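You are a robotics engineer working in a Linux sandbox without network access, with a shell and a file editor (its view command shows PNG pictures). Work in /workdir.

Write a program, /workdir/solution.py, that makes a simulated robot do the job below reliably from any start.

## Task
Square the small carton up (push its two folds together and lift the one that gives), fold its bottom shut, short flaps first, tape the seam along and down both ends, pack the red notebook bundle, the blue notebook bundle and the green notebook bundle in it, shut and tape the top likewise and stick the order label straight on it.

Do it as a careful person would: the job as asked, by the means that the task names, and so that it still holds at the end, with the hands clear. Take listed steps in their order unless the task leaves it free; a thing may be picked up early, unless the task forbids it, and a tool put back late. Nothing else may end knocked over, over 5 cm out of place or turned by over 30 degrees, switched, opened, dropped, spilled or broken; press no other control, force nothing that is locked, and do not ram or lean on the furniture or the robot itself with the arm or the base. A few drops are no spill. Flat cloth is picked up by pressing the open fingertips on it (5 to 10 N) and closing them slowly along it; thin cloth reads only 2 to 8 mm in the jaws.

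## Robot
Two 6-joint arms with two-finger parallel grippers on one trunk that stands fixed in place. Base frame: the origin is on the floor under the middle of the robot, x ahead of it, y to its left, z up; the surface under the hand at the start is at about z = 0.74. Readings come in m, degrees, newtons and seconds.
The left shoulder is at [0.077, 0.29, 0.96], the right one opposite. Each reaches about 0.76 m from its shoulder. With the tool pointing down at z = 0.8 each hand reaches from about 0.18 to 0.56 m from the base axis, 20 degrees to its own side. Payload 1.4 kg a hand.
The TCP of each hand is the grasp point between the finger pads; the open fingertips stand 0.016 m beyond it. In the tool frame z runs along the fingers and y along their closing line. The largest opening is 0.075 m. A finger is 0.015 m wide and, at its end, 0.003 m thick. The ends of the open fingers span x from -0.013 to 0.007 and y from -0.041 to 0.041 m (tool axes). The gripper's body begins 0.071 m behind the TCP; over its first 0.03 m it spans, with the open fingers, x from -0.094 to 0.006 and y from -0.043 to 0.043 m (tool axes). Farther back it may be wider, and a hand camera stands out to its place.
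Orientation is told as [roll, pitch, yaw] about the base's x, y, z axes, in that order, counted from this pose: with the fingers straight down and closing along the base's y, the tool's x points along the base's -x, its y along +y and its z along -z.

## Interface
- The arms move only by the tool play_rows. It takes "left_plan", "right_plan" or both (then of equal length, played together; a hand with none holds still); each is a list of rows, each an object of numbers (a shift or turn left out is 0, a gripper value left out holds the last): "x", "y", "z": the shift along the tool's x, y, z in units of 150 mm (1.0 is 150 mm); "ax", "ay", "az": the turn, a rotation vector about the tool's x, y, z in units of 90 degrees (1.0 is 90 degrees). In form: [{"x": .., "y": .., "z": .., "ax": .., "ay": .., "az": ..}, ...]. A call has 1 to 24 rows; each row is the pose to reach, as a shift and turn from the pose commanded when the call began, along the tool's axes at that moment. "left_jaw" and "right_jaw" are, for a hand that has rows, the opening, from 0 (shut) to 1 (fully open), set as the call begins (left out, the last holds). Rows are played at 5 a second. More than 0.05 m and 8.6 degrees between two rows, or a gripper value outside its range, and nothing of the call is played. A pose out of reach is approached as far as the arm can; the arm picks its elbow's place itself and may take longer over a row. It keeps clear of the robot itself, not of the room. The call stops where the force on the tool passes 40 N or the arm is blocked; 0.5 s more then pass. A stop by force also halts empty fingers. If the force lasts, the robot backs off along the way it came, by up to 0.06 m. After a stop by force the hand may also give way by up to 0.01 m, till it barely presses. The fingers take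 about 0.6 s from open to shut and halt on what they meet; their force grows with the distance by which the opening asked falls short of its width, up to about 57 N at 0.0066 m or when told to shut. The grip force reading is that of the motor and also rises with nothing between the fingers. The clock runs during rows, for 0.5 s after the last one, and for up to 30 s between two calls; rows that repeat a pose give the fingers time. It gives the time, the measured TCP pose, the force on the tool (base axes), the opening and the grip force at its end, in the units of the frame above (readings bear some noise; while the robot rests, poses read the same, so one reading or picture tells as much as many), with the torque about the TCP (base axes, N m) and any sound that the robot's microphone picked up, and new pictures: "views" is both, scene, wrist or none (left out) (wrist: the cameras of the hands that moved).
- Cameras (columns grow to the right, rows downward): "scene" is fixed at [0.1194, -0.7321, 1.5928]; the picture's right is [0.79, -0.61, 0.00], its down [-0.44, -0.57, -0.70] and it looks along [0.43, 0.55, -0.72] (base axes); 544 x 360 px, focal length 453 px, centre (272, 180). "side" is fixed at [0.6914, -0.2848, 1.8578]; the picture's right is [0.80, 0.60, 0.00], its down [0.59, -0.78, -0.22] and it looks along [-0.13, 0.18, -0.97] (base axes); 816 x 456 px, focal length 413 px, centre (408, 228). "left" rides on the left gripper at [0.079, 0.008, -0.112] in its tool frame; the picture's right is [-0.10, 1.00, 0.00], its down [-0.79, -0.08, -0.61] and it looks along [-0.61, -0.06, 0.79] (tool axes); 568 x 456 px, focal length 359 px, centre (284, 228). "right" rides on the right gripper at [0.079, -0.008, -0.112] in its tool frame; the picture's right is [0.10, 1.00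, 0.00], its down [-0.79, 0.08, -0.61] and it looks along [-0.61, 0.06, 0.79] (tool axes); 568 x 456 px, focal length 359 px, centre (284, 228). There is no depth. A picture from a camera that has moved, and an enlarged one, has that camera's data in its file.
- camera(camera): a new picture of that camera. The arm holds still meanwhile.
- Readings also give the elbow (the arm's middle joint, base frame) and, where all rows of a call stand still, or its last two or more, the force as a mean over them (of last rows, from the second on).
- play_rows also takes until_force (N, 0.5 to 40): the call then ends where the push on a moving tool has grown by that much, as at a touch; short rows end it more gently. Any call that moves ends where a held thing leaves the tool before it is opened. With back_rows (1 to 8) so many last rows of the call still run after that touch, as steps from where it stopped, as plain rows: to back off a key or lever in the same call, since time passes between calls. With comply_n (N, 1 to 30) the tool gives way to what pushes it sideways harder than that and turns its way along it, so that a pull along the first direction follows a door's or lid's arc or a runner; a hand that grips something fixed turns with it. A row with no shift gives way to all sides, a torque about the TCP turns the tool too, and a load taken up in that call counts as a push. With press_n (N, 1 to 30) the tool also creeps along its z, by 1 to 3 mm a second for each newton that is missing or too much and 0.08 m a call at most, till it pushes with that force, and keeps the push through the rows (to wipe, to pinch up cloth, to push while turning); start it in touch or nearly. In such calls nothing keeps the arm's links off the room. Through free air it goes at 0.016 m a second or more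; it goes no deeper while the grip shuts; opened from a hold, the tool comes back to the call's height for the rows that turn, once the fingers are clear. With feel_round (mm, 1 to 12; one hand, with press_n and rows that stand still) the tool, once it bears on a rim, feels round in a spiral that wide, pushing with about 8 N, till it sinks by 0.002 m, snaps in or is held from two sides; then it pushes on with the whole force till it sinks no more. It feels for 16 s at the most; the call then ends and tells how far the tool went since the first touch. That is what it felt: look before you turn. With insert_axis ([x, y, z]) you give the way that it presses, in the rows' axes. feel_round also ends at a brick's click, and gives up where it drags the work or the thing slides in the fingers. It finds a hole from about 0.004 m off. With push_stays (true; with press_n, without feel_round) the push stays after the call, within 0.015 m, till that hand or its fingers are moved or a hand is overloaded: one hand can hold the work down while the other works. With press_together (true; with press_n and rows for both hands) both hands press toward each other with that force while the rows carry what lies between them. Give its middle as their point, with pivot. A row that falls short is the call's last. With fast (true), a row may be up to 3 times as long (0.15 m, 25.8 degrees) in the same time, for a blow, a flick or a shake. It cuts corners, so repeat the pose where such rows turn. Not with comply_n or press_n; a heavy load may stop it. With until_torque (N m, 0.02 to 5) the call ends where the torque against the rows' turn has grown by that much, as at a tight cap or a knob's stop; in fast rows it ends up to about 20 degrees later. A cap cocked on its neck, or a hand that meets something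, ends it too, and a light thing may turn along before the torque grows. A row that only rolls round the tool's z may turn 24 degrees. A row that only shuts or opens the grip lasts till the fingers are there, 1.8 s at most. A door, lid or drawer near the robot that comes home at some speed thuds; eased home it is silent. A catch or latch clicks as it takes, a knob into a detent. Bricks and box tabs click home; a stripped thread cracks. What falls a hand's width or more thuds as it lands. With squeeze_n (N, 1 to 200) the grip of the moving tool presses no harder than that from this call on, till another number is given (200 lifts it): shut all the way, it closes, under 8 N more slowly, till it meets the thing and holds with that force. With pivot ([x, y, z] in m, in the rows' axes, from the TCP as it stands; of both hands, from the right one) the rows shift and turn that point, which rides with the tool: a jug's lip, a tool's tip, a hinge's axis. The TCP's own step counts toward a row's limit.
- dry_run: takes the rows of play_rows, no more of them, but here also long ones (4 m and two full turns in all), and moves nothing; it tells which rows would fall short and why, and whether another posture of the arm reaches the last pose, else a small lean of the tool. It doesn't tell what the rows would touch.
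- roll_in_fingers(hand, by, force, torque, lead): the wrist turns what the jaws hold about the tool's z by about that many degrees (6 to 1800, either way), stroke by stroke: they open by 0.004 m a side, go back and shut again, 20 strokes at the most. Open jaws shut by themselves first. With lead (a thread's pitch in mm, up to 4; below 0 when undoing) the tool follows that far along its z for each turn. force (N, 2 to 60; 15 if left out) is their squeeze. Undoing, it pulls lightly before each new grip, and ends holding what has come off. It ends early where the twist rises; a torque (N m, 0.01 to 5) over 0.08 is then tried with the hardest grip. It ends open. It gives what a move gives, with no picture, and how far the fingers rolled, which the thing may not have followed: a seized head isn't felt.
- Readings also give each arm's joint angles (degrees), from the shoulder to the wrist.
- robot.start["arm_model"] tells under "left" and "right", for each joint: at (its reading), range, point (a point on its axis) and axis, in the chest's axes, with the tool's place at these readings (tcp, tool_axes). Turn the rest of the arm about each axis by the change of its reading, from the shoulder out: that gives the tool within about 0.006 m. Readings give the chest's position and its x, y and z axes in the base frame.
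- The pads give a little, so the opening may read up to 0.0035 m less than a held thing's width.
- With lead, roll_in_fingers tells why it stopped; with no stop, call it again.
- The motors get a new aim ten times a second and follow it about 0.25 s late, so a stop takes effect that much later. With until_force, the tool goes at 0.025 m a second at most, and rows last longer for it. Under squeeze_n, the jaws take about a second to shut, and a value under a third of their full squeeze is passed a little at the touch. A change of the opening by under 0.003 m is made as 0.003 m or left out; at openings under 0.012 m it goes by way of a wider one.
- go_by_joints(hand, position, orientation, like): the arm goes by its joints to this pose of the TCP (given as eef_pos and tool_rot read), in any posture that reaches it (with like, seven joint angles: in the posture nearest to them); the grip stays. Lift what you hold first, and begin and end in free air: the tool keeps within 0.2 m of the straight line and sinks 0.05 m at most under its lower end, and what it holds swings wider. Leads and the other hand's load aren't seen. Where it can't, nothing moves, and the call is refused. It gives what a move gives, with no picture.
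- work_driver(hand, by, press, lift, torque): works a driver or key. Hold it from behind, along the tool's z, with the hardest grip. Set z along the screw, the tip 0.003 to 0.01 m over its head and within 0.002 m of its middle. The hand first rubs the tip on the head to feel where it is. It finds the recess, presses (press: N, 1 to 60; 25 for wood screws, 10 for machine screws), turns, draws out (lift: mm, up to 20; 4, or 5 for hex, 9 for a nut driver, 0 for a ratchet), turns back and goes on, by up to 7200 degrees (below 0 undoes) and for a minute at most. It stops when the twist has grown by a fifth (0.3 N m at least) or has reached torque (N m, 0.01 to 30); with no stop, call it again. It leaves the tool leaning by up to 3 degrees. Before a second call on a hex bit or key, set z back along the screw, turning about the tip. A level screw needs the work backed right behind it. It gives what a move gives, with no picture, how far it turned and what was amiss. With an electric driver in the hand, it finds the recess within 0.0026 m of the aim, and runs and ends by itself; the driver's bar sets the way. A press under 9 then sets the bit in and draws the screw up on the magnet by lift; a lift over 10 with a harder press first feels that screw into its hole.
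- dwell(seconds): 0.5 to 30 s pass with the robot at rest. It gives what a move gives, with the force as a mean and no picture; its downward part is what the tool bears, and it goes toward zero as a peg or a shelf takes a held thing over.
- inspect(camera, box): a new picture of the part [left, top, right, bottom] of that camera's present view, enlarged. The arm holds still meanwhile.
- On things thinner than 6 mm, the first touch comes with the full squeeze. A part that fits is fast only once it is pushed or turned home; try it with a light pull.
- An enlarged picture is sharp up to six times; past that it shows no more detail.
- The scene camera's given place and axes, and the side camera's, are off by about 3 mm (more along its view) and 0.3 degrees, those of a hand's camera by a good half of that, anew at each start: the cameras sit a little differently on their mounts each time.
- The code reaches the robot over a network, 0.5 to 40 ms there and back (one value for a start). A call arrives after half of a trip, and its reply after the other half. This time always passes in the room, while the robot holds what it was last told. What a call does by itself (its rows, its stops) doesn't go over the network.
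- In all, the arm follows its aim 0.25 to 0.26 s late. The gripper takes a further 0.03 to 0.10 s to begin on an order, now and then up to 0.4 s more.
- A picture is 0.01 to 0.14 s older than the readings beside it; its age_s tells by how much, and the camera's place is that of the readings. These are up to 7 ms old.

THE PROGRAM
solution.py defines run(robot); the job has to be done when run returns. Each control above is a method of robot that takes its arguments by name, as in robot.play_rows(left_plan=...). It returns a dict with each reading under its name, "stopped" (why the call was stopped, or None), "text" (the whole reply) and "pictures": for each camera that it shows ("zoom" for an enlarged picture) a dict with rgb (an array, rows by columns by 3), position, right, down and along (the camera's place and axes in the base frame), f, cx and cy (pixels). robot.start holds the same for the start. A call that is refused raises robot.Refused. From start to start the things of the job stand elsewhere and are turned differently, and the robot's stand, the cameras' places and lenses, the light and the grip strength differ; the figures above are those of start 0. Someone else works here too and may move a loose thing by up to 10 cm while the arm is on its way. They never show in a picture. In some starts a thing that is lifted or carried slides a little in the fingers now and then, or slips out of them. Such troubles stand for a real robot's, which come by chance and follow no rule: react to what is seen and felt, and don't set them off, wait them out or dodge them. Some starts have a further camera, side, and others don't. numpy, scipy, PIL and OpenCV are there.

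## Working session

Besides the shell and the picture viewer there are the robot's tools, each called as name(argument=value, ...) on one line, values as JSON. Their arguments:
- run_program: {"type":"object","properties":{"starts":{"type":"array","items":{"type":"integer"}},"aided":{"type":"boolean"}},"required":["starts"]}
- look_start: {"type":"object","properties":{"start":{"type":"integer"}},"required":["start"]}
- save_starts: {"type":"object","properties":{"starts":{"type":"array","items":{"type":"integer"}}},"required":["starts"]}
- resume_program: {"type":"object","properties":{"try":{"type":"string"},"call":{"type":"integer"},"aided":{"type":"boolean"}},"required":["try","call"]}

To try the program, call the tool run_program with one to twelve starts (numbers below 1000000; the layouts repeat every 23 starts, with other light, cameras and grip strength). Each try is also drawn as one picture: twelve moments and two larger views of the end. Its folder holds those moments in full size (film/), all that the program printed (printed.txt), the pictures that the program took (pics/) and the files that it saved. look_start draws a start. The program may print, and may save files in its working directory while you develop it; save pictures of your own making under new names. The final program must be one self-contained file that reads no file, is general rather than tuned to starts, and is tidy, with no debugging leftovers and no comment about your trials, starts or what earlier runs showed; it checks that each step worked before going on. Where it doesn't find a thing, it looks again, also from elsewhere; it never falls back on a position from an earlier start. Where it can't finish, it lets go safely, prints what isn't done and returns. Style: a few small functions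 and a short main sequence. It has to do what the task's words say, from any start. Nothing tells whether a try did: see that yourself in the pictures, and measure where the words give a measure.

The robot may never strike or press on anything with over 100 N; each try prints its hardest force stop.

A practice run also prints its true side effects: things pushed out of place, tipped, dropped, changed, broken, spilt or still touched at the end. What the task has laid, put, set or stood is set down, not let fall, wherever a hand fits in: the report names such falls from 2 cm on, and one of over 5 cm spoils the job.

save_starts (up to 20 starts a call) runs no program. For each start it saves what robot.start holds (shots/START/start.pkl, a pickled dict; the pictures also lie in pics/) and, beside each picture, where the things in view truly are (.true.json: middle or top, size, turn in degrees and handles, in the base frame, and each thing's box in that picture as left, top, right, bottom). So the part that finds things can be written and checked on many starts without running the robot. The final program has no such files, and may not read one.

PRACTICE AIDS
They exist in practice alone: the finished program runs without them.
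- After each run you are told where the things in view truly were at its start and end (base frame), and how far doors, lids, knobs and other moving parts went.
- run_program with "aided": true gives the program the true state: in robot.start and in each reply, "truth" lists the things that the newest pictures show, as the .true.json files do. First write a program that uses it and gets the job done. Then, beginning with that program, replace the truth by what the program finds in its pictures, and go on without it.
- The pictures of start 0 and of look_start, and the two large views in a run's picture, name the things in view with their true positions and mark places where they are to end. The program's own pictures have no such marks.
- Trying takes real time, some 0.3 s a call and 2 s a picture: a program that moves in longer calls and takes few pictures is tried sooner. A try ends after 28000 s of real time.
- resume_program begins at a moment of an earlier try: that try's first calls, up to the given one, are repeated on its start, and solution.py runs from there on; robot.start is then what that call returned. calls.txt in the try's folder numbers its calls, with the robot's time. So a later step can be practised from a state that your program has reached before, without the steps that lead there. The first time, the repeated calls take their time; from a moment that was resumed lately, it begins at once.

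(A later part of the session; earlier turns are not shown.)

```bash
cd /workdir && cat src/1_core.py
```

```text
"""Makes up a small carton, packs three notebook bundles in it, tapes it shut and labels it.

Lengths are in metres, angles in degrees and forces in newtons.
"""
import re
from collections import namedtuple
from contextlib import contextmanager, suppress
from functools import partial
from itertools import product, starmap

import cv2
import numpy as np
from scipy import ndimage
from scipy.optimize import least_squares, lsq_linear
from scipy.spatial.transform import Rotation

X, Y, Z = np.eye(3)
ZERO = np.zeros(3)
SIDE = {"left": 1, "right": -1}
TABLE = 0.74
FINGERTIP = 0.014 * Z
WIDE = 0.075


class Failed(Exception):
    """A step did not work."""


class Slipped(Failed):
    """What a hand carried has left its fingers."""


# ---------------------------------------------------------------- geometry

def sin(angle):
    return np.sin(np.radians(angle))


def cos(angle):
    return np.cos(np.radians(angle))


def norm(v):
    return np.linalg.norm(v, axis=-1)


def unit(v):
    return np.asarray(v, float) / norm(v)


def heading(v):
    return np.degrees(np.arctan2(v[1], v[0]))


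def wrap(angle, period=360):
    return (angle + period / 2) % period - period / 2


def rot(axis, angle):
    return cv2.Rodrigues(np.radians(angle) * axis)[0]


def rotvec(R):
    return Rotation.from_matrix(R).as_rotvec(degrees=True)


def axes(z, x):
    """Axes with the given z, and x as near to the given one as can be."""
    y = unit(np.cross(z, x))
    return np.column_stack([np.cross(y, unit(z)), y, unit(z)])


def pointing(roll=0.0, pitch=0.0, yaw=0.0):
    """The axes of a tool that is turned from straight down about x, then y, then z."""
    return rot(Z, yaw) @ rot(Y, pitch) @ rot(X, roll) @ np.diag([-1.0, 1.0, -1.0])


class Pose(namedtuple("Pose", "p R push", defaults=(np.eye(3), ZERO))):
    """A place and its axes; as a hand's aim, also the force that the hand is to exert there."""

    def __matmul__(self, other):
        return Pose(self.at(other.p), self.R @ other.R, self.R @ other.push)

    def at(self, points):
        return self.p + np.asarray(points) @ self.R.T

    def local(self, points):
        return (np.asarray(points) - self.p) @ self.R

    def inverse(self):
        return Pose(self.local(ZERO), self.R.T)

    def shifted(self, by):
        return self._replace(p=self.p + np.asarray(by))

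    def pushing(self, force):
        return self._replace(push=np.asarray(force, float))

    def toward(self, other, t):
        return Pose(self.p + t * (other.p - self.p), self.R @ rot(rotvec(self.R.T @ other.R), t),
                    self.push + t * (other.push - self.push))

    def steps_to(self, other, length, angle):
        return max(norm(other.p - self.p) / length, norm(rotvec(self.R.T @ other.R)) / angle)

    @property
    def yaw(self):
        return heading(self.R[:, 0])


def on_table(x, y, yaw, height=0.0):
    return Pose(np.array([x, y, TABLE + height]), rot(Z, yaw))


def block(*spans):
    """The corners of a block that spans these x, y and z."""
    return np.array(list(product(*spans)), float)


def outline(corners):
    """The corners of a piece, and points on the lines between them."""
    return (corners[:, None] + 2 * corners).reshape(-1, 3) / 3


def outside(points, corners):
    """How far points lie outside a block (below zero inside it)."""
    over = np.maximum(corners.min(0) - points, points - corners.max(0))
    return norm(np.maximum(over, 0)) + np.minimum(over.max(-1), 0)


# ---------------------------------------------------------------- arms

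class Arm:
    """One arm: its kinematics, the errors of its joints and what it has last been told.

    Aims are those of its working point: the fingertip, or a point of the thing that it holds.
    """
    STIFFNESS = np.radians([50, 70, 70, 12, 9, 9])
    FRICTION_LAG = np.array([0.35, 0.55, 0.52, 0.65, 0.47, 0.37])
    PLAY = np.array([0.08, 0.08, 0.08, 0.2, 0.3, 0.3])
    JOINTS = [0, 1, 3, 4, 5, 6]
    STRAIGHT_ELBOW = 21
    USUAL = np.array([21, 36, 99, 45, 90, 21])

    def __init__(self, name, start):
        model, chest = start["arm_model"][name], np.array(start["chest position"])
        self.name = name
        self.rest, self.limits, points, hinges = (np.array(model[key], float)[self.JOINTS]
                                                  for key in ("at", "range", "point", "axis"))
        self.limits[2, 0] = self.STRAIGHT_ELBOW
        self.points, self.hinges = points + chest, hinges / norm(hinges)[:, None]
        self.rest_tool = Pose(model["tcp"] + chest, axes(model["tool_axes"][2], model["tool_axes"][0]))
        self.error, self.shift, self.camera_shift, self.lag = np.zeros(6), ZERO, ZERO, np.zeros(6)
        self.point, self.weight, self.weight_at, self.aim = FINGERTIP, 0.0, ZERO, self.rest_tool
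        self.read(start)
        self.rebase()

    def chain(self, q):
        """The tool's pose, and each joint's point and axis, at these joint angles."""
        link, points, hinges = Pose(self.shift), [], []
        for point, hinge, angle in zip(self.points, self.hinges, q - self.rest):
            points.append(link.at(point))
            hinges.append(link.R @ hinge)
            turn = link.R @ rot(hinge, angle)
            link = Pose(points[-1] - turn @ point, turn)
        return link @ self.rest_tool, np.array(points), np.array(hinges)

    def tool(self, q):
        return self.chain(q)[0]

    def working(self, q):
        return self.tool(q) @ Pose(self.point)

    def solve(self, aim, q, point=None, margin=3.0):
        """Joint angles near q that reach the aim; at a joint's limit its place counts before its axes."""
        low, high = self.limits.T + self.error + [[margin], [-margin]]
        weight = 0.2
        for _ in range(50):
            if np.any((q < low + 0.01) | (q > high - 0.01)):
                weight = 0.03
            tool, points, hinges = self.chain(q)
            place = tool.at(self.point if point is None else point)
            miss = np.r_[aim.p - place, weight * np.radians(rotvec(aim.R @ tool.R.T))]
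            jacobian = np.vstack([np.cross(hinges, place - points).T, weight * hinges.T])
            step = lsq_linear(np.vstack([jacobian, 0.017 * np.eye(6)]), np.degrees(np.r_[miss, np.zeros(6)]),
                              (low - q, high - q), method="bvls").x
            if abs(step).max() < 0.02:
                break
            q = q + step * min(1, 12 / abs(step).max())
        return q

    def posture(self, aim):
        """Joint angles for an aim, wherever the arm is now."""
        base = heading(aim.p - self.points[0]) * self.hinges[0, 2]
        tries = [self.solve(aim, np.array([base, 20, 95, 30, 90, roll])) for roll in (0, -80, 80)]
        return min(tries, key=lambda q: round(self.working(q).steps_to(aim, 0.002, 2)))

    def strain(self, aim):
        """How far an aim is out of reach, in millimetres or degrees."""
        return self.working(self.posture(aim)).steps_to(aim, 0.001, 1)

    def read(self, reply):
        self.reading = Pose(np.array(reply[self.name + "_eef_pos"]), pointing(*reply[self.name + "_tool_rot"]))
        self.motors = np.array(reply[self.name + "_joint angles"])[self.JOINTS]
        self.q = self.motors + self.error + self.flex(self.motors, self.aim.push)
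        self.width = reply[self.name + "_width"]
        self.force = np.array(reply[self.name + "_force"])

    def rebase(self):
        """After a stop, the robot counts rows from about where the hand is."""
        self.told, self.aim_q, self.aim = self.reading.shifted(self.shift), self.q, self.now
        self.told_q, self.trim, self.adrift = self.motors, np.zeros(6), True

    def anchor(self):
        """After a move through free air, what the hand is off its aim shows where rows truly count from."""
        self.told, self.adrift = self.tool(self.q) @ self.tool(self.aim_q).inverse() @ self.told, False
        self.told_q = self.solve(self.told, self.told_q, ZERO, margin=-5)

    def correct(self, error, miss, camera_shift):
        """Takes on the errors of the joints, of the tool's place over the table and of the camera's mount."""
        self.q, self.aim_q = self.q + error - self.error, self.aim_q + error - self.error
        self.shift = miss + self.tool(self.USUAL).p - self.tool(self.USUAL + error + self.flex(self.USUAL, ZERO)).p
        self.error, self.camera_shift = error, camera_shift
        self.told, self.aim = self.tool(self.told_q), self.working(self.aim_q)

    @property
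    def now(self):
        return self.working(self.q)

    def carry(self, point=FINGERTIP, weight=0.0, weight_at=ZERO):
        """Says what the hand holds, in the tool's axes; without arguments, nothing."""
        self.point, self.weight, self.weight_at, self.trim = point, weight, weight_at, np.zeros(6)
        self.aim = self.working(self.aim_q)

    def lead(self, q, push, own_weight=0.0):
        """How far ahead of q the soft joints have to be told, to bear their load and to push."""
        tool, points, hinges = self.chain(q)
        loads = ((self.point, push), (self.weight_at, self.weight * Z), ((-0.03, 0, -0.1), own_weight * Z))
        return sum(np.cross(hinges, tool.at(at) - points) @ force for at, force in loads) / self.STIFFNESS

    def flex(self, q, push):
        """How far the gears give beyond what the motors read, by bending and by their play."""
        lead = self.lead(q, push, own_weight=7.0)
        return -0.05 * lead - self.PLAY * np.tanh(3 * lead * self.STIFFNESS)

    def orders(self, aims):
        """For each aim: itself, its joint angles, the lag by friction and the joint angles to ask for."""
        q, lag = self.aim_q, self.lag
        for aim in aims:
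            before, q = q, self.solve(aim, q)
            if self.working(q).steps_to(aim, 0.008, 45) > 1:
                raise Failed(f"the {self.name} hand cannot reach {aim.p.round(2)}")
            lag = np.clip(lag + 4 * (q - before), -self.FRICTION_LAG, self.FRICTION_LAG)
            asked = q - self.error - self.flex(q, aim.push) + lag + self.trim + self.lead(q, aim.push)
            yield aim, q, lag, np.clip(asked, self.limits[:, 0] + 1.5, self.limits[:, 1] - 1.5)

    def row(self, asked):
        change = self.told.inverse() @ self.tool(asked)
        values = np.r_[change.p / 0.15, rotvec(change.R) / 90]
        return dict(zip(("x", "y", "z", "ax", "ay", "az"), values.tolist()))


class Hands:
    """Moves the two arms."""

    def __init__(self, robot):
        self.robot = robot
        self.left, self.right = Arm("left", robot.start), Arm("right", robot.start)
        self.heard = ""

    def __getitem__(self, name):
        return getattr(self, name)

    def go(self, left=None, right=None, step=0.03, wait=0, left_jaw=None, right_jaw=None, **options):
        """Moves through an aim or a list of aims a hand; jaws are openings. False if it was stopped."""
        ways = {arm: [arm.aim] + ([way] if isinstance(way, Pose) else list(way))
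                for arm, way in ((self.left, left), (self.right, right)) if way is not None}
        aims = {arm: [] for arm in ways}
        for k in range(1, min(map(len, ways.values()))):
            count = int(max(max(way[k - 1].steps_to(way[k], step, 7), norm(way[k].push - way[k - 1].push) / 2.5)
                            for way in ways.values()) * 0.999) + 1
            for arm, way in ways.items():
                aims[arm] += [way[k - 1].toward(way[k], (i + 1) / count) for i in range(count)]
        jaws = {"left_jaw": left_jaw, "right_jaw": right_jaw}
        options.update({key: float(width / WIDE) for key, width in jaws.items() if width is not None})
        orders = {arm: list(arm.orders(way + way[-1:] * wait)) for arm, way in aims.items()}
        while all(orders.values()):
            orders = self.subdivide(orders)
            played = self.play({arm: rows[:24] for arm, rows in orders.items()}, options)
            if played is None:
                return False
            orders = {arm: rows[played:] for arm, rows in orders.items()}
        return True

    @staticmethod
    def subdivide(orders):
        """Puts in more rows where the step between two is longer than the robot takes."""
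        rows, last = {arm: [] for arm in orders}, {arm: arm.told_q for arm in orders}
        for together in zip(*orders.values()):
            count = int(max(arm.tool(last[arm]).steps_to(arm.tool(order[3]), 0.044, 7.7)
                            for arm, order in zip(orders, together))) + 1
            for arm, order in zip(orders, together):
                rows[arm] += [(*order[:3], q) for q in np.linspace(last[arm], order[3], count + 1)[1:]]
                last[arm] = order[3]
        return rows

    def play(self, orders, options):
        """Tells how many rows are done; nothing if the arms cannot go on."""
        plans = {arm.name + "_plan": [arm.row(order[3]) for order in rows] for arm, rows in orders.items()}
        reply = self.robot.play_rows(**plans, **options)
        self.heard += reply.get("heard") or ""
        for arm, rows in orders.items():
            arm.aim, arm.aim_q, arm.lag, arm.told_q = rows[-1]
            arm.told = arm.tool(arm.told_q)
        short = re.search(r"out of reach.*?rows? (\d+)", reply["text"])
        cut_short = reply["stopped"] or short
        for arm in (self.left, self.right):
            arm.read(reply)
            if cut_short:
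                arm.rebase()
        for arm in orders:
            if arm.weight and arm.width < 0.008:
                arm.carry()
                raise Slipped(f"something slipped out of the {arm.name} hand")
        if not cut_short:
            return len(rows)
        if "left the tool" in reply["text"]:
            return int(re.search(r"stopped in row (\d+)", reply["text"])[1]) - 1
        if short and "stopped in row" not in reply["text"]:
            return int(short[1])

    def both(self, pairs, **options):
        return self.go(*zip(*pairs), **options)

    def swing(self, name, aim, **options):
        """Goes to an aim through free air, each joint turning evenly."""
        arm = self[name]
        goal = arm.posture(aim)
        way = np.linspace(arm.aim_q, goal, int(abs(goal - arm.aim_q).max() / 5) + 2)[1:]
        arm.trim = np.zeros(6)
        if self.go(**{name: [arm.working(q) for q in way]}, **{"step": 0.04, **options}) and arm.adrift and len(way) > 2:
            arm.anchor()

    def grip(self, name, width, **options):
        """Sets the jaws where the hand is, and tells the opening that they come to."""
        self.go(**{name: self[name].aim, name + "_jaw": width}, wait=3, **options)
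        return self[name].width

    def settle(self, *names):
        """In free air, takes out what these hands are still off their aims."""
        for name in 3 * names:
            arm = self[name]
            if arm.now.steps_to(arm.working(arm.aim_q), 0.0015, 1.0) > 1:
                arm.trim = arm.trim + np.clip(0.8 * (arm.aim_q - arm.q), -3, 3)
                self.go(**{name: arm.aim})
```

resume_program(try="087_start131", call=78, aided=true)

```text
start 131: the program crashed; ended at 125 s after 12 calls; force stops 0; side effects: none; picture: runs/088_start131/film.png
truly, at the start (base frame, m): notebook bundle middle [0.428, 0.045, 0.786], turned -137.0 degrees; small carton inside top [0.458, -0.169, 0.823], turned -122.0 degrees; notebook bundle middle [0.328, 0.266, 0.786], turned 31.0 degrees; notebook bundle middle [0.54, 0.195, 0.786], turned -73.0 degrees; order label middle [0.587, 0.069, 0.815], turned -84.0 degrees; small carton back bottom flap middle [0.334, -0.28, 0.751], turned to 0.0 degrees (shut 90.0, open 0.0); small carton front bottom flap middle [0.419, -0.144, 0.742], turned to 0.0 degrees (shut 90.0, open 0.0); small carton left bottom flap middle [0.438, -0.121, 0.748], turned to 0.0 degrees (shut 90.0, open 0.0); small carton right bottom flap middle [0.321, -0.307, 0.745], turned to -0.0 degrees (shut 90.0, open 0.0); small carton back wall middle [0.416, -0.331, 0.751], turned to 178.0 degrees (shut 90.0, open 0.0); small carton left wall middle [0.516, -0.17, 0.748], turned to 2.0 degrees (shut 90.0, open 0.0); small carton right wall middle [0.4, -0.356, 0.745], turned to 2.0 degrees (shut 90.0, open 0.0); label feeder middle [0.613, 0.072, 0.777], turned -84.0 degrees
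truly, at the end (base frame, m): notebook bundle middle [0.34, 0.143, 0.786], turned -89.0 degrees; small carton inside top [0.458, -0.169, 0.823], turned -122.0 degrees; notebook bundle middle [0.328, 0.266, 0.786], turned 31.0 degrees; notebook bundle middle [0.54, 0.195, 0.786], turned -73.0 degrees; order label middle [0.587, 0.069, 0.815], turned -84.0 degrees; small carton left bottom flap middle [0.438, -0.121, 0.748], turned to 0.0 degrees (shut 90.0, open 0.0); small carton right bottom flap middle [0.321, -0.307, 0.745], turned to -0.0 degrees (shut 90.0, open 0.0); small carton front bottom flap middle [0.419, -0.144, 0.742], turned to 0.0 degrees (shut 90.0, open 0.0); small carton back bottom flap middle [0.334, -0.28, 0.751], turned to 0.0 degrees (shut 90.0, open 0.0); small carton left wall middle [0.516, -0.17, 0.748], turned to 2.0 degrees (shut 90.0, open 0.0); small carton right wall middle [0.4, -0.356, 0.745], turned to 2.0 degrees (shut 90.0, open 0.0); small carton back wall middle [0.416, -0.331, 0.751], turned to 178.0 degrees (shut 90.0, open 0.0); label feeder middle [0.613, 0.072, 0.777], turned -84.0 degrees; small carton left top flap middle [0.595, -0.219, 0.748], turned to 0.0 degrees (shut 90.0, open 0.0); small carton right top flap middle [0.478, -0.405, 0.745], turned to -0.0 degrees (shut 90.0, open 0.0); small carton front top flap middle [0.582, -0.246, 0.742], turned to 0.0 degrees (shut 90.0, open 0.0)
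truly, parts that move: small carton back bottom flap turns from 90 (shut) to 0 (open) degrees: 0 at the start, 0 to 0 on the way, 0 at the end; small carton front bottom flap turns from 90 (shut) to 0 (open) degrees: 0 at the start, 0 to 0 on the way, 0 at the end; small carton left bottom flap turns from 90 (shut) to 0 (open) degrees: 0 at the start, 0 to 0 on the way, 0 at the end; small carton right bottom flap turns from 90 (shut) to 0 (open) degrees: -0 at the start, -0 to -0 on the way, -0 at the end; small carton back wall turns from 90 (shut) to 0 (open) degrees: 178 at the start, 178 to 178 on the way, 178 at the end; small carton left wall turns from 90 (shut) to 0 (open) degrees: 2 at the start, 2 to 2 on the way, 2 at the end; small carton right wall turns from 90 (shut) to 0 (open) degrees: 2 at the start, 2 to 2 on the way, 2 at the end; small carton back top flap turns from 90 (shut) to 0 (open) degrees: 0 at the start, 0 to 0 on the way, 0 at the end
FAILED Failed('x') ['square_up', 'slide_flat', 'touch_folds', 'both', 'go', 'play', 'play_rows'] 1929
Traceback (most recent call last):
  File "solution.py", line 1838, in run
    mark('end'); sys.stdout = out
    ~~~~^^^^^^^
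  File "solution.py", line 1855, in mark
    thaw(pickle.loads(pickle.dumps(freeze(JOB))))
                      ~~~~~~~~~~~~^^^^^^^^^^^^^
AttributeError: Can't get local object 'body.<locals>.R'
```

```bash
cd /workdir && cat src/2_shapes.py src/5_stage.py
```

```text
# ---------------------------------------------------------------- shapes

FLAT_CARTON = [block((-0.1335, 0.1335), (-0.028, 0.188), (0, 0.0035)), block((-0.056, 0.056), (-0.1915, 0.1915), (0.002, 0.007)),
               block((-0.1335, 0.1335), (-0.188, 0.028), (0.006, 0.012)), block((-0.130, 0.130), (-0.188, 0.188), (0.003, 0.009))]
HALF_WIDTH, HALF_LENGTH, HALF_HEIGHT, FLAP = 0.0835, 0.1135, 0.056, 0.08
MOUTH = block((-0.076, 0.076), (-0.106, 0.106), (HALF_HEIGHT + FLAP - 0.006,))
UNDER_LID = block((-HALF_WIDTH, HALF_WIDTH), (-HALF_LENGTH, HALF_LENGTH), (-0.2, 0.03))
ROBOT_STAND = block((-0.06, 0.18), (-0.42, 0.42), (0.82, 0.893))
BUNDLE_HEIGHT, LABEL_HEIGHT, GUN_HEIGHT = 0.093, 0.075, 0.029
BUNDLE = block((-0.0635, 0.0635), (-0.022, 0.022), (-BUNDLE_HEIGHT, 0))
LABEL = block((-0.057, 0.057), (-0.038, 0.038), (0,))
FEEDER = block((-0.057, 0.086), (-0.06, 0.06), (-0.075, 0))
GUN_HANDLE = block((-0.29, -0.163), (0.0335, 0.0535), (-0.016, 0.016))
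GUN_ROLLER, GUN_HUB, GUN_MIDDLE, GUN_TAIL = np.array([(0.003, 0.009, 0), (-0.103, 0.063, 0), (-0.125, 0.05, 0), (-0.24, 0.0435, 0)])
ROLLER = 0.0125
GUN_ROLL, GUN_TIP = (hub + [(radius * cos(a), radius * sin(a), z) for a in range(0, 360, 20) for z in (-0.024, 0.024)]
                     for hub, radius in ((GUN_HUB, 0.054), (GUN_ROLLER, ROLLER)))
GUN_PLATE = np.array([(x, y, -0.028) for x, y in ((-0.179, 0.025), (-0.179, 0.08), (-0.074, 0.08), (0.005, 0.013), (0, 0.005))])


def carton_plates(skew, upper, lower):
    """Walls and flaps about the carton's middle: x across it, y along the seam.

    upper: how far the front, left, back and right flaps are folded in; lower: those beneath.
    """
    posts = np.array([(a * HALF_WIDTH * cos(skew), b * HALF_LENGTH + a * HALF_WIDTH * sin(skew), 0)
                      for a, b in ((-1, -1), (-1, 1), (1, 1), (1, -1), (-1, -1))])
    plates = []
    for k, angle in enumerate(upper):
        edge = posts[k:k + 2]
        along = unit(edge[1] - edge[0])
        plates.append(np.vstack([edge + HALF_HEIGHT * Z, edge - HALF_HEIGHT * Z]))
        for up, fold in ((Z, angle), (-Z, lower)):
            hinge = edge + np.outer([0.005, -0.005], along) + up * (HALF_HEIGHT - 0.004 * (k % 2))
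            plates.append(np.vstack([hinge, hinge + FLAP * (cos(fold) * up + sin(fold) * np.cross(along, Z))]))
    return plates


def hand_parts(width):
    """The fingers, body and camera of a hand as convex pieces, in the tool's axes."""
    finger = np.vstack([block((-0.005, 0.005), (0, 0.003), (0.016,)), block((-0.02,), (0, 0.007), (-0.006,)),
                        block((-0.094, 0.007), (-0.002, 0.023), (-0.055, -0.071))]) + width / 2 * Y
    return [finger, finger * [1, -1, 1], block((-0.094, 0.006), (-0.046, 0.046), (-0.065, -0.105)),
            block((-0.076, -0.012), (-0.032, 0.032), (-0.105, -0.16)),
            block((0, 0.07), (-0.012, 0.012), (-0.118, -0.132)), block((0.066, 0.107), (-0.024, 0.024), (-0.103, -0.145))]


def arm_parts(arm, q, width):
    """The hand and the links of an arm as convex pieces, from the fingers to the shoulder."""
    tool, joints, hinges = arm.chain(q)
    links = [Pose(joints[k], axes(joints[k + 1] - joints[k], hinges[k])).at(
        block((-half, half), (-half, half), (-half, norm(joints[k + 1] - joints[k]) + half)))
        for k, half in ((4, 0.036), (3, 0.036), (2, 0.046), (1, 0.046))]
    return [tool.at(part) for part in hand_parts(width)] + links


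# ---------------------------------------------------------------- picking and placing

WORK_ROOM = 0.125


def clearance(job, points, ignore=None):
    """How far points keep from the robot's stand and from the things beside the carton."""
    things = [(Pose(ZERO), ROBOT_STAND), (job.label, FEEDER), (job.gun, GUN_HANDLE), (job.gun, GUN_ROLL)]
    things += [(place, BUNDLE) for colour, place in job.bundles.items() if colour != ignore]
    return min(outside(place.local(points), corners).min() for place, corners in things)


def awkwardness(job, name, aim):
    """How far an aim is out of reach or too near to things, in millimetres or degrees."""
    arm = job.hands[name]
    points = np.vstack([outline(part) for part in arm_parts(arm, arm.posture(aim), 0)[:-2]])
    return int(arm.strain(aim) + 1000 * max(0, 0.02 - clearance(job, points)))


def pick(job, name, aim, opening, widths, still_there, squeeze=200):
    """Comes down on a thing, if it is still there, and grips it; widths: the least and the most that it can measure."""
    hands = job.hands
    hands.swing(name, aim.shifted(0.12 * Z), **{name + "_jaw": opening})
    hands.go(**{name: aim.shifted(0.05 * Z)})
    hands.settle(name)
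    if still_there(job.eyes.take(name)):
        hands.go(**{name: aim})
        hands.settle(name)
        if hands[name].now.p[2] - aim.p[2] < 0.012 and widths[0] < hands.grip(name, 0, squeeze_n=squeeze) < widths[1]:
            return
    log('missed', hands[name].width)
    raise Slipped(f"the {name} hand missed")


def let_go(job, name, opening=WIDE):
    """Opens a hand and lifts it clear."""
    arm = job.hands[name]
    arm.carry()
    job.hands.grip(name, opening, squeeze_n=200)
    job.hands.go(**{name: arm.aim.pushing(ZERO).shifted(np.clip(TABLE + 0.3 - arm.aim.p[2], 0, 0.12) * Z)})


def set_down(job, name, aim, opening=WIDE):
    """Lowers what a hand holds till it stands, and lets go of it."""
    hands = job.hands
    hands.go(**{name: aim.shifted(0.012 * Z)})
    hands.settle(name)
    hands[name].carry()
    hands.go(**{name: aim.shifted(-0.002 * Z)}, step=0.005, wait=1)
    let_go(job, name, opening)


def despite_slips(job, colour, action):
    """Takes a bundle and does an action with it; begins anew where it is missed or slips out of the fingers."""
    near = job.bundles[colour].p
    for _ in range(6):
        with suppress(Slipped):
            take_bundle(job, colour, near)
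            return action(job, colour)
        log('slipped')
        near = job.hands.left.now.p
        let_go(job, "left", 0.07)
    raise Failed(f"the {colour} bundle could not be held")


def bundle_grip(bundle, lean=10):
    return bundle @ Pose(np.array([-0.012, 0, -0.010]), pointing(0, -lean)) @ Pose(FINGERTIP)


def take_bundle(job, colour, near):
    """Grips a bundle across its top, the way round that suits the arm."""
    def still_there(view):
        place, sureness = fit_bundle(view, colour)
        return sureness > 0.4 and norm(place.p - bundle.p) < 0.012

    arm, bundle = job.hands.left, find_bundle(job, colour, near)
    aim = min((bundle_grip(bundle @ Pose(ZERO, rot(Z, turn))) for turn in (0, 180)),
              key=lambda aim: arm.strain(aim) + 0.02 * abs(arm.posture(aim)[5]))
    pick(job, "left", aim, 0.07, (0.0375, 0.0495), still_there)
    arm.carry(weight=3.5, weight_at=0.035 * Z)


def free_place(job, colour):
    """A place for a bundle that is well on the table, out of the way and easy to reach."""
    def crowding(place):
        points, reach = place.at(outline(BUNDLE)), norm((place.p - job.hands.left.points[0])[:2])
        on_top = min(place.p[0] - job.near_edge, job.left_edge - place.p[1])
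        margins = (3 * (on_top - 0.035), 0.44 - points[:, 1].max(), points[:, 1].min() - WORK_ROOM + 0.02,
                   0.5 - reach, reach - 0.24, clearance(job, points, colour) - 0.015)
        return np.exp(-100 * np.array(margins)).sum()

    places = block(np.arange(0.3, 0.56, 0.015), np.arange(0.13, 0.4, 0.015), (0, -20, -45, -85))
    return min((on_table(*place, BUNDLE_HEIGHT) for place in places), key=crowding)


def move_bundle(job, colour):
    place = free_place(job, colour)
    job.hands.go(left=[job.hands.left.aim.shifted(0.12 * Z), bundle_grip(place).shifted(0.12 * Z)])
    set_down(job, "left", bundle_grip(place), 0.07)
    job.bundles[colour] = place


def make_room(job):
    """Stands the bundles clear of where the carton is made up."""
    for colour in sorted(job.bundles, key=lambda colour: -job.bundles[colour].p[1]):
        if job.bundles[colour].at(BUNDLE)[:, 1].min() < WORK_ROOM:
            despite_slips(job, colour, move_bundle)


# ---------------------------------------------------------------- handling the tape gun

def gun_grip(back=0.195, lean=20, turn=0, depth=0.017):
    """The fingertips' aim on the gun's handle, that far back from its roller."""
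    return Pose(np.array([-back, 0.0435, 0]), pointing(0, -lean) @ rot(Z, turn)) @ Pose(depth * Z)


def tail_grips(gun):
    """Aims across the rear half of the handle, whichever side of the gun is up."""
    tail = max((gun @ Pose(GUN_TAIL, rot(X, turn)) for turn in (0, 90, 180, 270)), key=lambda tail: tail.R[2, 2])
    return [tail @ Pose(ZERO, rot(X, roll) @ pointing(0, -lean) @ rot(Z, turn)) @ Pose(0.014 * Z)
            for roll, lean, turn in product((0, 15, -15), (0, 20, -20, 35, -30), (0, 180))]


def hindrance(job, aim):
    """How far the right hand at an aim is out of reach or into the table, the gun or the carton, in millimetres."""
    points = aim.at(np.vstack([outline(part) for part in hand_parts(0)[2:]]) - FINGERTIP)
    things = [(job.gun, GUN_ROLL), (job.gun, GUN_HANDLE)] + ([(job.lid, UNDER_LID)] if job.carton else [])
    room = min(points[:, 2].min() - TABLE, *(outside(place.local(points), corners).min() for place, corners in things))
    return int(job.hands.right.strain(aim) + 1000 * max(0, 0.012 - room))


def gun_stand(job):
    """Where the gun is out of the way and can be gripped the way round that taping needs."""
    handle = np.array([max(0.28, job.near_edge - 0.04), -0.69, 0])
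    yaw = heading(handle - job.hands.right.points[0]) + 78
    return on_table(*handle[:2], yaw, GUN_HEIGHT) @ Pose(-GUN_HANDLE.mean(0))


@contextmanager
def minding_gun(job):
    """Where the gun is missed or slips out of the fingers, notes where to look for it and takes the hand away."""
    try:
        yield
    except Slipped:
        log('slipped')
        job.gun = Pose(job.hands.right.reading.p - GUN_MIDDLE)
        let_go(job, "right")


def take_gun(job, aim, squeeze=200):
    def still_there(view):
        log('handle', overlap([view], [view.shows(GUN)], [draw_gun(view, job.gun)]))
        return overlap([view], [view.shows(GUN)], [draw_gun(view, job.gun)]) > 0.3

    pick(job, "right", aim, WIDE, (0.015, 0.038), still_there, squeeze)
    job.hands.right.carry(FINGERTIP, 4.0, FINGERTIP + aim.local(job.gun.at(GUN_MIDDLE)))


def carry_gun(job, grip, goal):
    take_gun(job, job.gun @ grip)
    job.hands.go(right=[(gun @ grip).shifted(0.035 * Z) for gun in (job.gun, goal)])
    set_down(job, "right", goal @ grip)
    job.gun = goal


def right_gun(job, aim):
    """Lifts the gun loosely by the end of its handle till it hangs, and lays it down on its plate."""
    hands, arm = job.hands, job.hands.right
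    goal = work_place(job, 0.39, -0.55, 54).shifted(GUN_HEIGHT * Z) @ Pose(-GUN_MIDDLE)
    _, across, through = aim.R[:, 1] @ job.gun.R
    outward = unit((aim.p - arm.points[0]) * (X + Y))

    def held(ahead, height, lean, roll):
        return goal @ Pose(GUN_TAIL + [ahead, 0, height], rot(X, -roll) @ pointing(0, -lean) @ rot(Z, 180 * (across < through)))

    take_gun(job, aim, squeeze=10)
    arm.carry(ZERO, 4.0)
    hanging = Pose(np.r_[(arm.points[0] + 0.42 * outward)[:2], TABLE + 0.32], axes(0.3 * outward - Z, np.cross(Z, aim.R[:, 1])))
    hands.go(right=[arm.aim.shifted(0.2 * Z), hanging], step=0.015)
    hands.swing("right", held(0.14, 0.29, -15, 18))
    hands.go(right=held(0.14, 0.27, 35, 12))
    hands.go(right=[held(0.07, 0.19, 35, 3), held(0, 0.004, 10, 50 * through ** 2)], step=0.012)
    let_go(job, "right")
    job.gun = goal


def drag_gun(job):
    """With the fingertips on its roll, pulls the gun toward the free part of the table; from its edge, it tips over."""
    hands = job.hands
    top = np.r_[job.gun.at(GUN_HUB)[:2], job.gun.at(GUN_ROLL)[:, 2].max() + 0.005]
    way, axle = work_place(job, 0.35, -0.5).p - top, job.gun.R[:, 2]
    way = unit((axle * (axle @ way) if abs(axle[2]) < 0.5 else way) * (X + Y))
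    aim = min((Pose(top, pointing(0, -lean, heading(top - hands.right.points[0])) @ rot(Z, turn))
               for lean in (20, 35, 50, 65) for turn in (0, 80, -80)), key=partial(hindrance, job))
    log('drag', hindrance(job, aim))
    hands.swing("right", aim.shifted(0.08 * Z + 0.03 * way), right_jaw=0.01)
    hands.go(right=aim.shifted(0.02 * Z))
    hands.settle("right")
    hands.go(right=[aim, aim.pushing(-5 * Z), aim.shifted(0.12 * way).pushing(3 * way - 5 * Z), aim.shifted(0.12 * way + 0.1 * Z)], step=0.012)
    job.gun = job.gun.shifted(0.12 * way)


def move_gun(job, goal):
    """Takes the gun to the goal, from wherever it lies or has fallen."""
    grips = [gun_grip(*way) for way in ((0.203, 24), (0.2, 35), (0.22, 38), (0.25, 38), (0.19, 20, 180))]
    for _ in range(8):
        gun = find_gun(job, job.gun.at(GUN_MIDDLE))
        if norm(gun.at(GUN_HANDLE) - goal.at(GUN_HANDLE)).max() < 0.025:
            return
        grip = min(grips, key=lambda grip: max(8, hindrance(job, gun @ grip), job.hands.right.strain(goal @ grip)))
        by_tail = min(tail_grips(gun), key=partial(hindrance, job))
        log('hindrance', hindrance(job, gun @ grip), hindrance(job, by_tail))
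        with minding_gun(job):
            if gun.R[2, 2] > 0.98 and abs(wrap(gun.yaw - goal.yaw)) < 65 and hindrance(job, gun @ grip) < 20:
                carry_gun(job, grip, goal)
            elif hindrance(job, by_tail) < 8:
                right_gun(job, by_tail)
            else:
                drag_gun(job)
    raise Failed("the tape gun could not be put in its place")
```

```bash
cd /workdir && cat src/8_tape.py src/9_pack.py
```

```text
# ---------------------------------------------------------------- taping

END = HALF_LENGTH + ROLLER
TAPE_HALF_WIDTH = 0.024
TAPING_GRIP = gun_grip(0.19, 20, 180)


def taping_place(job):
    """Where the right hand can roll the gun along the whole seam, clear of the label feeder."""
    place = work_place(job, 0.47, -0.125, 52)
    return place.shifted(1.3 * min(0, place.local(job.label.at(FEEDER))[:, 0].min() - 0.1) * Y)


def rolling(lid, along, height, lean, ahead=0.0, down=0.0):
    """The aim that has the gun's roller in line with the seam and its handle leaning ahead."""
    gun = axes(-X, -cos(lean) * Z - sin(lean) * Y)
    return lid @ Pose(np.array([0, along, height]), gun @ TAPING_GRIP.R, ahead * Y - down * Z)


def astride_seam(lid, down, height=0.006):
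    """The aim at which the left hand has one finger on each long flap."""
    return lid @ Pose(np.array([0, 0.03, height]), from_end(1, 32), -down * Z)


def beside_seam(lid, down, height=0.004):
    return lid @ Pose(np.array([0.06, 0.05, height]), pointing(-55, -35, -82), -down * Z)


def bring_gun(job, lid):
    """Takes the gun to the far end of the seam, and lines its roller up as the left hand's camera sees it."""
    hands, arm = job.hands, job.hands.right
    take_gun(job, job.gun @ TAPING_GRIP)
    arm.carry(FINGERTIP + TAPING_GRIP.local(GUN_ROLLER), arm.weight, arm.weight_at)
    hands.go(right=gun_way(job, lid) + [rolling(lid, -END - 0.02, 0.012, 2)])
    view = job.eyes.take("left")
    view.clear[:] = True
    places = np.arange(-0.04, 0.04, 0.001)
    edges = band_edges(view, arm.now.p + 0.008 * Z + np.outer(places, lid.R[:, 0]), lid.R[:, 0], np.arange(0.002, 0.012, 0.002))
    gunrep('pic %.0f %.2f' % (1e3 * places[np.argmax(edges)], edges.max()), lid)
    if edges.max() > 0.2:
        arm.carry(arm.point + places[np.argmax(edges)] * lid.R[:, 0] @ arm.now.R, arm.weight, arm.weight_at)
    hands.go(right=rolling(lid, -END - 0.02, -0.06, 2))
    hands.settle("right")


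def band_edges(view, middles, across, margins):
    """By how much a band as wide as the tape, at each of these middles, is more strongly coloured than what is beside it."""
    inner, outer = (view.sample(abs(view.tint), middles[:, None] + np.outer(np.outer((-1, 1), TAPE_HALF_WIDTH + side * margins), across))
                    for side in (-1, 1))
    return np.nan_to_num(inner - outer).mean(1)


def gun_way(job, lid):
    """Aims for the roller that keep the gun low over the table, from its stand till it is upright by the carton."""
    def turned(yaw, pitch):
        middle = work_place(job, 0.43, lid.p[1] - 0.38, yaw, inset=0.07)
        return middle @ Pose((0.065 + 0.12 * sin(pitch)) * Z, rot(Y, pitch)) @ Pose(-GUN_MIDDLE)

    guns = job.gun.shifted(0.035 * Z), turned(70, 0), turned(110, 22), turned(170, 58), turned(lid.yaw + 165, 90)
    beside = rolling(lid @ Pose(-0.1 * X), -END - 0.035, TABLE + 0.06 - lid.p[2], 8)
    return [gun @ Pose(GUN_ROLLER, TAPING_GRIP.R) for gun in guns] + [beside]


def lay_gun_down(job, lid):
    hands = job.hands
    hands.go(right=[rolling(lid, END + 0.05, 0.04, 15), rolling(lid, 0.05, 0.05, 10), rolling(lid @ Pose(-0.1 * X), -END - 0.035, 0.04, 8)]
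             + gun_way(job, lid)[::-1])
    hands.right.carry(FINGERTIP, hands.right.weight, hands.right.weight_at)
    set_down(job, "right", job.gun @ TAPING_GRIP)


def hold_flaps_down(job):
    """Presses the long flaps down with the left hand. Tells where its camera then sees the lid."""
    lid = job.lid.shifted(0.002 * Z)
    job.hands.swing("left", astride_seam(lid, 0, 0.085), left_jaw=0.066)
    job.hands.settle("left")
    job.hands.go(left=[astride_seam(lid, 0, 0.045), astride_seam(lid, 5, 0.015), astride_seam(lid, 17)], step=0.01)
    seam, sureness = fit_seam(job.eyes.take("left"), lid)
    log('seam %.2f' % sureness, 1e3 * lid.local(seam.p)[0], seam.yaw - lid.yaw, true_lid(lid))
    return seam if sureness > 0.4 else lid


def fit_seam(view, lid):
    """The lid, by the dark gap between its flaps; and how sure that is."""
    def seam(aside, turn):
        return lid @ Pose(aside * X, rot(Z, turn))

    def score(guesses):
        places = np.array([(*place.p[:2], place.yaw) for place in starmap(seam, guesses)])
        return contrast(view, view.light, gap, places, lid.p[2] - TABLE)

    gap = np.array([[(beside, y, 0), (0, y, 0)] for y in np.arange(-0.06, 0.1, 0.01) for beside in (-0.005, 0.005)])
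    values, sureness = climb(score, block(np.arange(-0.025, 0.025, 0.001), np.arange(-8, 8, 0.5)), (0.0005, 0.25))
    return Sighting(seam(*values), sureness)


def roll_on_end(job, lid, side, heights, lean, aside):
    """Rolls tape along an end wall against the left hand, and follows the wall where it gives way. Tells where the lid then is.

    aside: how far beside the seam to aim, as the arm yields sideways to its own push.
    """
    hands, holding = job.hands, job.hands.left.aim
    for height in heights:
        hands.go(holding.pushing(holding.push + 2.5 * side * lid.R[:, 1]),
                 rolling(lid @ Pose(aside * X), side * END, height, lean, -5.5 * side), step=0.008)
        gunrep('wall', lid)
        across, along, _ = lid.local(hands.right.now.p)
        aside -= 0.4 * across
        lid = lid @ Pose(side * np.clip(side * along - END, -0.012, 0) * Y)
    hands.go(holding, rolling(lid, side * END, heights[-1], lean), step=0.008)
    return lid


def haul(hands, aim):
    """Takes the roller through the air, against the pull of the tape."""
    hands.go(right=aim, step=0.008)
    hands.go(right=aim.shifted(aim.p - hands.right.now.p), step=0.008)


def tape_first_end(job, lid):
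    """Rolls tape up the far end and onto the seam. Tells where the lid then is."""
    hands = job.hands
    lid = roll_on_end(job, lid, -1, (-0.062, -0.038, -0.014), 2, -0.009)
    for along in (-0.102, -0.094, -0.086):
        hands.go(right=rolling(lid, -END, -0.008, 2))
        haul(hands, rolling(lid, -END, 0.018, 5))
        haul(hands, rolling(lid, along, 0.016, 8))
        gunrep('over', lid)
        hands.go(right=rolling(lid, along, ROLLER, 8, 0.7, 7), step=0.008)
        gunrep('land', lid)
        if lid.local(hands.right.now.p)[2] > -0.003:
            hands.go(right=rolling(lid @ Pose(-0.003 * X), -0.06, ROLLER, 2, 1.5, 7), step=0.008)
            gunrep('top', lid)
            return lid
    raise Failed("the tape gun does not get over the carton's edge")


def roll_along_seam(hands, lid):
    """Rolls tape along the seam, and steers against what the roller strays."""
    against = -0.003 * lid.R[:, 0]
    for along, lean in ((-0.02, 7), (0.02, 13), (0.05, 22), (0.078, 34), (0.1, 40)):
        aim = rolling(lid, along, ROLLER, lean, 0.6, 7.2)
        hands.go(right=aim.shifted(against), step=0.01)
        gunrep('mid', lid)
        against = against + 0.5 * (aim.p - hands.right.now.p) * (X + Y)


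def tape_seam_and_second_end(job, lid):
    """Steadies the carton beside the seam, rolls on along it and down the near end, and cuts the tape."""
    hands = job.hands
    hands.go(left=[astride_seam(lid, 0), astride_seam(lid, 0, 0.03)])
    hands.go(left=beside_seam(lid, 0, 0.03), left_jaw=0)
    hands.go(left=[beside_seam(lid, 0), beside_seam(lid, 16)], step=0.01)
    roll_along_seam(hands, lid)
    hands.go(right=[rolling(lid, 0.105, ROLLER, 42), rolling(lid, END + 0.008, 0.012, 46), rolling(lid, END + 0.006, -0.025, 46)], step=0.006)
    gunrep('edge', lid)
    lid = roll_on_end(job, lid, 1, (-0.024, -0.038, -0.052, -0.066), 46, -0.013)
    aside = lid @ Pose(0.03 * X)
    hands.go(right=[rolling(lid, END + 0.02, -0.07, 32), rolling(aside, END + 0.09, -0.07, 15)], step=0.01)
    gunrep('cut', lid)
    return lid


def tape_seen(job):
    """Whether a band of stronger colour shows all along the seam and down both ends."""
    def band(view, middle, normal):
        card, left, right, more_card = view.sample(abs(view.tint), job.lid.at(middle + np.outer((-0.055, -0.008, 0.008, 0.055), X)))
        facing = unit(job.lid.local(view.pose.p) - middle) @ normal > 0.25
        return np.nan_to_num(min(left, right) - (card + more_card) / 2) * facing

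    views = job.views + [view_from_side(job, name, job.lid.at(side * HALF_LENGTH * Y - 0.04 * Z), 0.27) for name, side in SIDE.items()]
    spots = [(along * Y, Z) for along in np.linspace(-0.1, 0.1, 11)]
    spots += [(HALF_LENGTH * end - depth * Z, end) for end in (-Y, Y) for depth in (0.012, 0.026, 0.04)]
    log('tape', (100 * np.array([max(band(view, *spot) for view in views) for spot in spots])).astype(int), job.hands.heard)
    return all(any(band(view, *spot) > 0.07 for view in views) for spot in spots)


def tape(job, afterward):
    """Tapes the upper seam, and turns the carton to where it is needed afterward."""
    for _ in range(4):
        move_carton(job, taping_place(job))
        mark('turned%d' % job.stance.lower)
        move_gun(job, gun_stand(job))
        lid = hold_flaps_down(job)
        with minding_gun(job):
            bring_gun(job, lid)
            lid = tape_seam_and_second_end(job, tape_first_end(job, lid))
            lay_gun_down(job, lid)
        job.hands.go(left=[job.hands.left.aim.pushing(ZERO).shifted(up * Z) for up in (0, 0.11)])
        with suppress(Failed):
            move_gun(job, gun_stand(job))
        expect_carton(job, job.carton, job.stance._replace(upper=SHUT), job.stance._replace(upper=SPRUNG))
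        if job.stance.upper == SHUT:
            move_carton(job, afterward)
            if tape_seen(job):
                return
    raise Failed("the tape does not hold")


def tape_bottom(job):
    tape(job, work_place(job, 0.37, -0.16))


def tape_top(job):
    tape(job, labelling_place(job))


# ---------------------------------------------------------------- packing

def stand_upright(job):
    """Tips the carton toward the robot, twice."""
    tip_over(job, Stance(SHUT, 0, lying=True), work_place(job, 0.44, -0.2), (-HALF_WIDTH, HALF_HEIGHT + FLAP), (0.126, 0, 0.144), (0, -55))
    tip_over(job, Stance(OPEN, 90), work_place(job, 0.40, -0.16), (-HALF_HEIGHT, HALF_WIDTH), (0.093, 0, 0.097), (0, -55))
    carry_by_flaps(job, work_place(job, 0.37, -0.035, inset=0.05))


def pack_bundles(job):
    rest(job, "right")
    for colour, slot in zip(BUNDLE_COLOURS, (-0.052, 0.002, 0.056)):
        despite_slips(job, colour, partial(pack, slot=slot))
    expect_carton(job, job.carton)


def pack(job, colour, slot):
    """Stands a bundle across the carton, that far from its middle."""
    hands = job.hands

    def inside(along, lift):
        return bundle_grip(job.carton @ Pose(np.array([0, along, BUNDLE_HEIGHT + 0.008 + lift])))

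    hands.go(left=hands.left.aim.shifted(0.22 * Z))
    hands.swing("left", inside(0.03, 0.215))
    hands.settle("left")
    hands.go(left=[inside(0.03, 0.14), inside(slot, 0.11)], step=0.015)
    hands.settle("left")
    set_down(job, "left", inside(slot, 0), 0.052)
    for along, lift in ((0.03, 0.17), (-0.01, 0.2)):
        hands.go(left=inside(along, lift))
        view = job.eyes.take("left")
        patches = blobs(view, view.shows(BUNDLE_COLOURS[colour]), BUNDLE_HEIGHT + 0.008)
        if np.any(norm(patches - job.carton.at(slot * Y)[:2]) < 0.05):
            del job.bundles[colour]
            return
    raise Failed(f"the {colour} bundle is not in the carton")


# ---------------------------------------------------------------- labelling

LABEL_SPOT = Pose(np.array([0.034, 0, 0.003]), rot(Z, -90))


def labelling_place(job):
    """Where the carton is clear of the hand that takes the label."""
    return work_place(job, 0.41, min(-0.25, job.label.at([-0.16, -0.1, 0])[1] - 0.18), 10)


def label_grip(label, tilt=22):
    """The aim that has the label's near end between an upper and a lower finger."""
    return label @ Pose(-0.04 * X, axes(cos(tilt) * X - sin(tilt) * Z, Y))


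def label_on_feeder(job):
    place, sureness = fit_label(job.eyes.take("left"))
    log('feeder', sureness, norm(place.p - job.label.p))
    return sureness > 0.6 and norm(place.p - job.label.p) < 0.03


def take_label(job):
    hands = job.hands
    for _ in range(4):
        label = find_label(job, job.label.p)
        aim, back = label_grip(label), -label.R[:, 0]
        above = aim.shifted(0.04 * back + 0.16 * Z)
        hands.swing("left", above, left_jaw=0.035)
        if not label_on_feeder(job):
            continue
        for away in (0.04, 0):
            hands.go(left=aim.shifted(away * back), step=0.015)
            hands.settle("left")
        hands.grip("left", 0)
        hands.go(left=aim.shifted(0.02 * back + 0.03 * Z), step=0.006)
        hands.go(left=above, step=0.012)
        if not label_on_feeder(job):
            return
    raise Failed("the order label does not come off its feeder")


def on_label(spot, along, force=0.0, height=0.004):
    return spot @ Pose(np.array([along, 0, height]), rot(Z, 90) @ from_end(-1, 25), -force * Z)


def dabs(spot, places):
    return [on_label(spot, along, force, height) for along in places
            for force, height in ((0, 0.015), (0, 0.002), (7, 0.002), (7, 0.002), (0, 0.004), (0, 0.015))]


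def stick_label(job, spot):
    """Lays the label on from its free end, holds it down with the right hand, lets go of it and presses it on."""
    hands = job.hands

    def laid(angle):
        return label_grip(spot @ Pose(0.097 * np.array([1 - cos(angle), 0, sin(angle)])))

    hands.swing("left", laid(38).shifted(0.05 * Z))
    hands.go(left=laid(38).shifted(0.015 * Z))
    hands.settle("left")
    hands.go(left=[laid(angle) for angle in (38, 28, 18, 7)], step=0.005)
    hands.swing("right", on_label(spot, 0.045, 0, 0.06), right_jaw=0.04)
    hands.go(right=dabs(spot, (0.045, 0.028))[:-2], step=0.008)
    hands.grip("left", 0.012)
    hands.go(left=laid(7).shifted(spot.R @ [-0.05, 0, 0.005]), step=0.004)
    hands.go(left=laid(7).shifted(spot.R @ [-0.14, 0, 0.08]))
    hands.go(right=[on_label(spot, 0.028, 0, 0.015)] + dabs(spot, (0.014, 0, -0.014, -0.028, -0.04, -0.052, 0.038, 0.052)), step=0.008)
    hands.go(right=on_label(spot, 0.06, 0, 0.08))
    log('rubbed', tr('order label'))


def label_seen(job, spot):
    """Whether one of the last views shows a pale oblong that lies straight at the spot."""
    guesses = [*spot.p[:2], spot.yaw] + block(*[np.linspace(-0.03, 0.03, 11)] * 2, (-8, 0, 8))
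    fits = [climb(partial(contrast, view, -abs(view.tint), across_rim(LABEL, (0.002, 0.005)), height=spot.p[2] - TABLE),
                  guesses, (0.003, 0.003, 2)) for view in job.views]
    log('labelled', [(round(wrap(place[2] - spot.yaw)), round(float(sureness), 2)) for place, sureness in fits])
    return any(sureness > 0.5 and abs(wrap(place[2] - spot.yaw)) < 5 for place, sureness in fits)


def label_carton(job):
    rest(job, "right")
    take_label(job)
    stick_label(job, job.lid @ LABEL_SPOT)
    expect_carton(job, job.carton)
    if not label_seen(job, job.lid @ LABEL_SPOT):
        raise Failed("the order label is not straight on the carton")


# ---------------------------------------------------------------- the job

def put_gun_back(job):
    rest(job, "left")
    move_gun(job, job.gun_home)
    rest(job, "right")


def let_go_safely(job):
    """Lowers what a hand still carries till it bears on something, and takes both hands away."""
    for name in SIDE:
        arm = job.hands[name]
        with suppress(Failed, job.hands.robot.Refused):
            if arm.weight:
                job.hands.go(**{name: Pose(np.r_[arm.aim.p[:2], TABLE + 0.01], arm.aim.R)}, step=0.005, until_force=10)
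        with suppress(Failed, job.hands.robot.Refused):
            let_go(job, name)


STEPS = ((survey, "finding the things"), (make_room, "making room"), (square_up, "squaring the carton up"),
         (stand_upside_down, "standing it on its head"), (shut_flaps, "folding its bottom"), (tape_bottom, "taping its bottom"),
         (stand_upright, "standing it upright"), (pack_bundles, "packing the bundles"), (shut_flaps, "folding its top"),
         (tape_top, "taping its top"), (label_carton, "labelling it"), (put_gun_back, "putting the tape gun back"))


def run(robot):
    job = Job(robot)
    for done, (step, _) in enumerate(STEPS):
        try:
            step(job)
        except (Failed, robot.Refused) as trouble:
            let_go_safely(job)
            print(f"Stopped: {trouble}. Not done: {', '.join(what for _, what in STEPS[done:])}.")
            return
    print("The carton is packed, taped and labelled.")
```

```bash
cd /workdir && ls runs/088_start131 && cat runs/088_start131/log.txt | cut -c1-1200 | tail -30; cat runs/088_start131/printed.txt | cut -c1-1200 | head -30
```

```text
calls.txt
film
film.png
log.txt
pics
printed.txt
solution.py
  fit_flat 111s [  0.452  -0.263 -32.   ] 0.940875409002992
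  NOTE 123 right hand out of reach, row 9 (row 9: the arm would meet the robot's body; short by 0.006 m and 0.0 degrees) None
{'stopped': None, 'right hand out of reach, approached as far as the arm can': "row 9 (row 9: the arm would meet the robot's body; short by 0.006 m and 0.0 degrees)"}
time: 122.9
left_eef_pos: [0.4758, -0.0354, 0.7507]
left_tool_rot: [-15.4, -28.7, 0.8]
left_force: [-6.4, 7.9, 10.2]
left_wrist_torque: [0.03, 0.01, -0.07]
left_width: 0.0
left_grasp_force: 44.4
left_joint angles: [37.8, 52.8, 0.0, 85.8, 9.4, 94.7, 33.3]
left_elbow: [0.2419, 0.159, 1.1189]
right_eef_pos: [0.2522, -0.3889, 0.7542]
right_tool_rot: [26.1, -23.8, 5.1]
right_force: [-10.4, -13.3, 20.4]
right_wrist_torque: [-0.12, -0.14, 0.07]
right_width: 0.0038
right_grasp_force: 0.0
right_joint angles: [-42.4, 23.6, 0.0, 140.7, 21.2, 55.7, -54.8]
right_elbow: [0.1529, -0.3848, 1.2021]
right hand out of reach, approached as far as the arm can: row 9 (row 9: the arm would meet the robot's body; short by 0.006 m and 0.0 degrees)
left joints allow a turn about the tool's z of: [160.0, -80.0]
right joints allow a turn about the tool's z of: [0.0, -60.0]
chest position: [-0.0006, 0.0001, 0.96]
ch
[0.4758, -0.0354, 0.7508] [-5.3, 7.9, 9.7] [0.2522, -0.3889, 0.7542] [-10.1, -13.1, 19.6] None []
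[0.4758, -0.0354, 0.7508] [-5.2, 7.1, 11.3] [0.2522, -0.3889, 0.7542] [-9.0, -13.0, 19.2] None []
FAILED Failed('x') ['square_up', 'slide_flat', 'touch_folds', 'both', 'go', 'play', 'play_rows'] 1929
FAILED Failed('x') ['square_up', 'slide_flat', 'touch_folds', 'both', 'go', 'play', 'play_rows'] 1929
Traceback (most recent call last):
  File "solution.py", line 1838, in run
    mark('end'); sys.stdout = out
    ~~~~^^^^^^^
  File "solution.py", line 1855, in mark
    thaw(pickle.loads(pickle.dumps(freeze(JOB))))
                      ~~~~~~~~~~~~^^^^^^^^^^^^^
AttributeError: Can't get local object 'body.<locals>.R'
```

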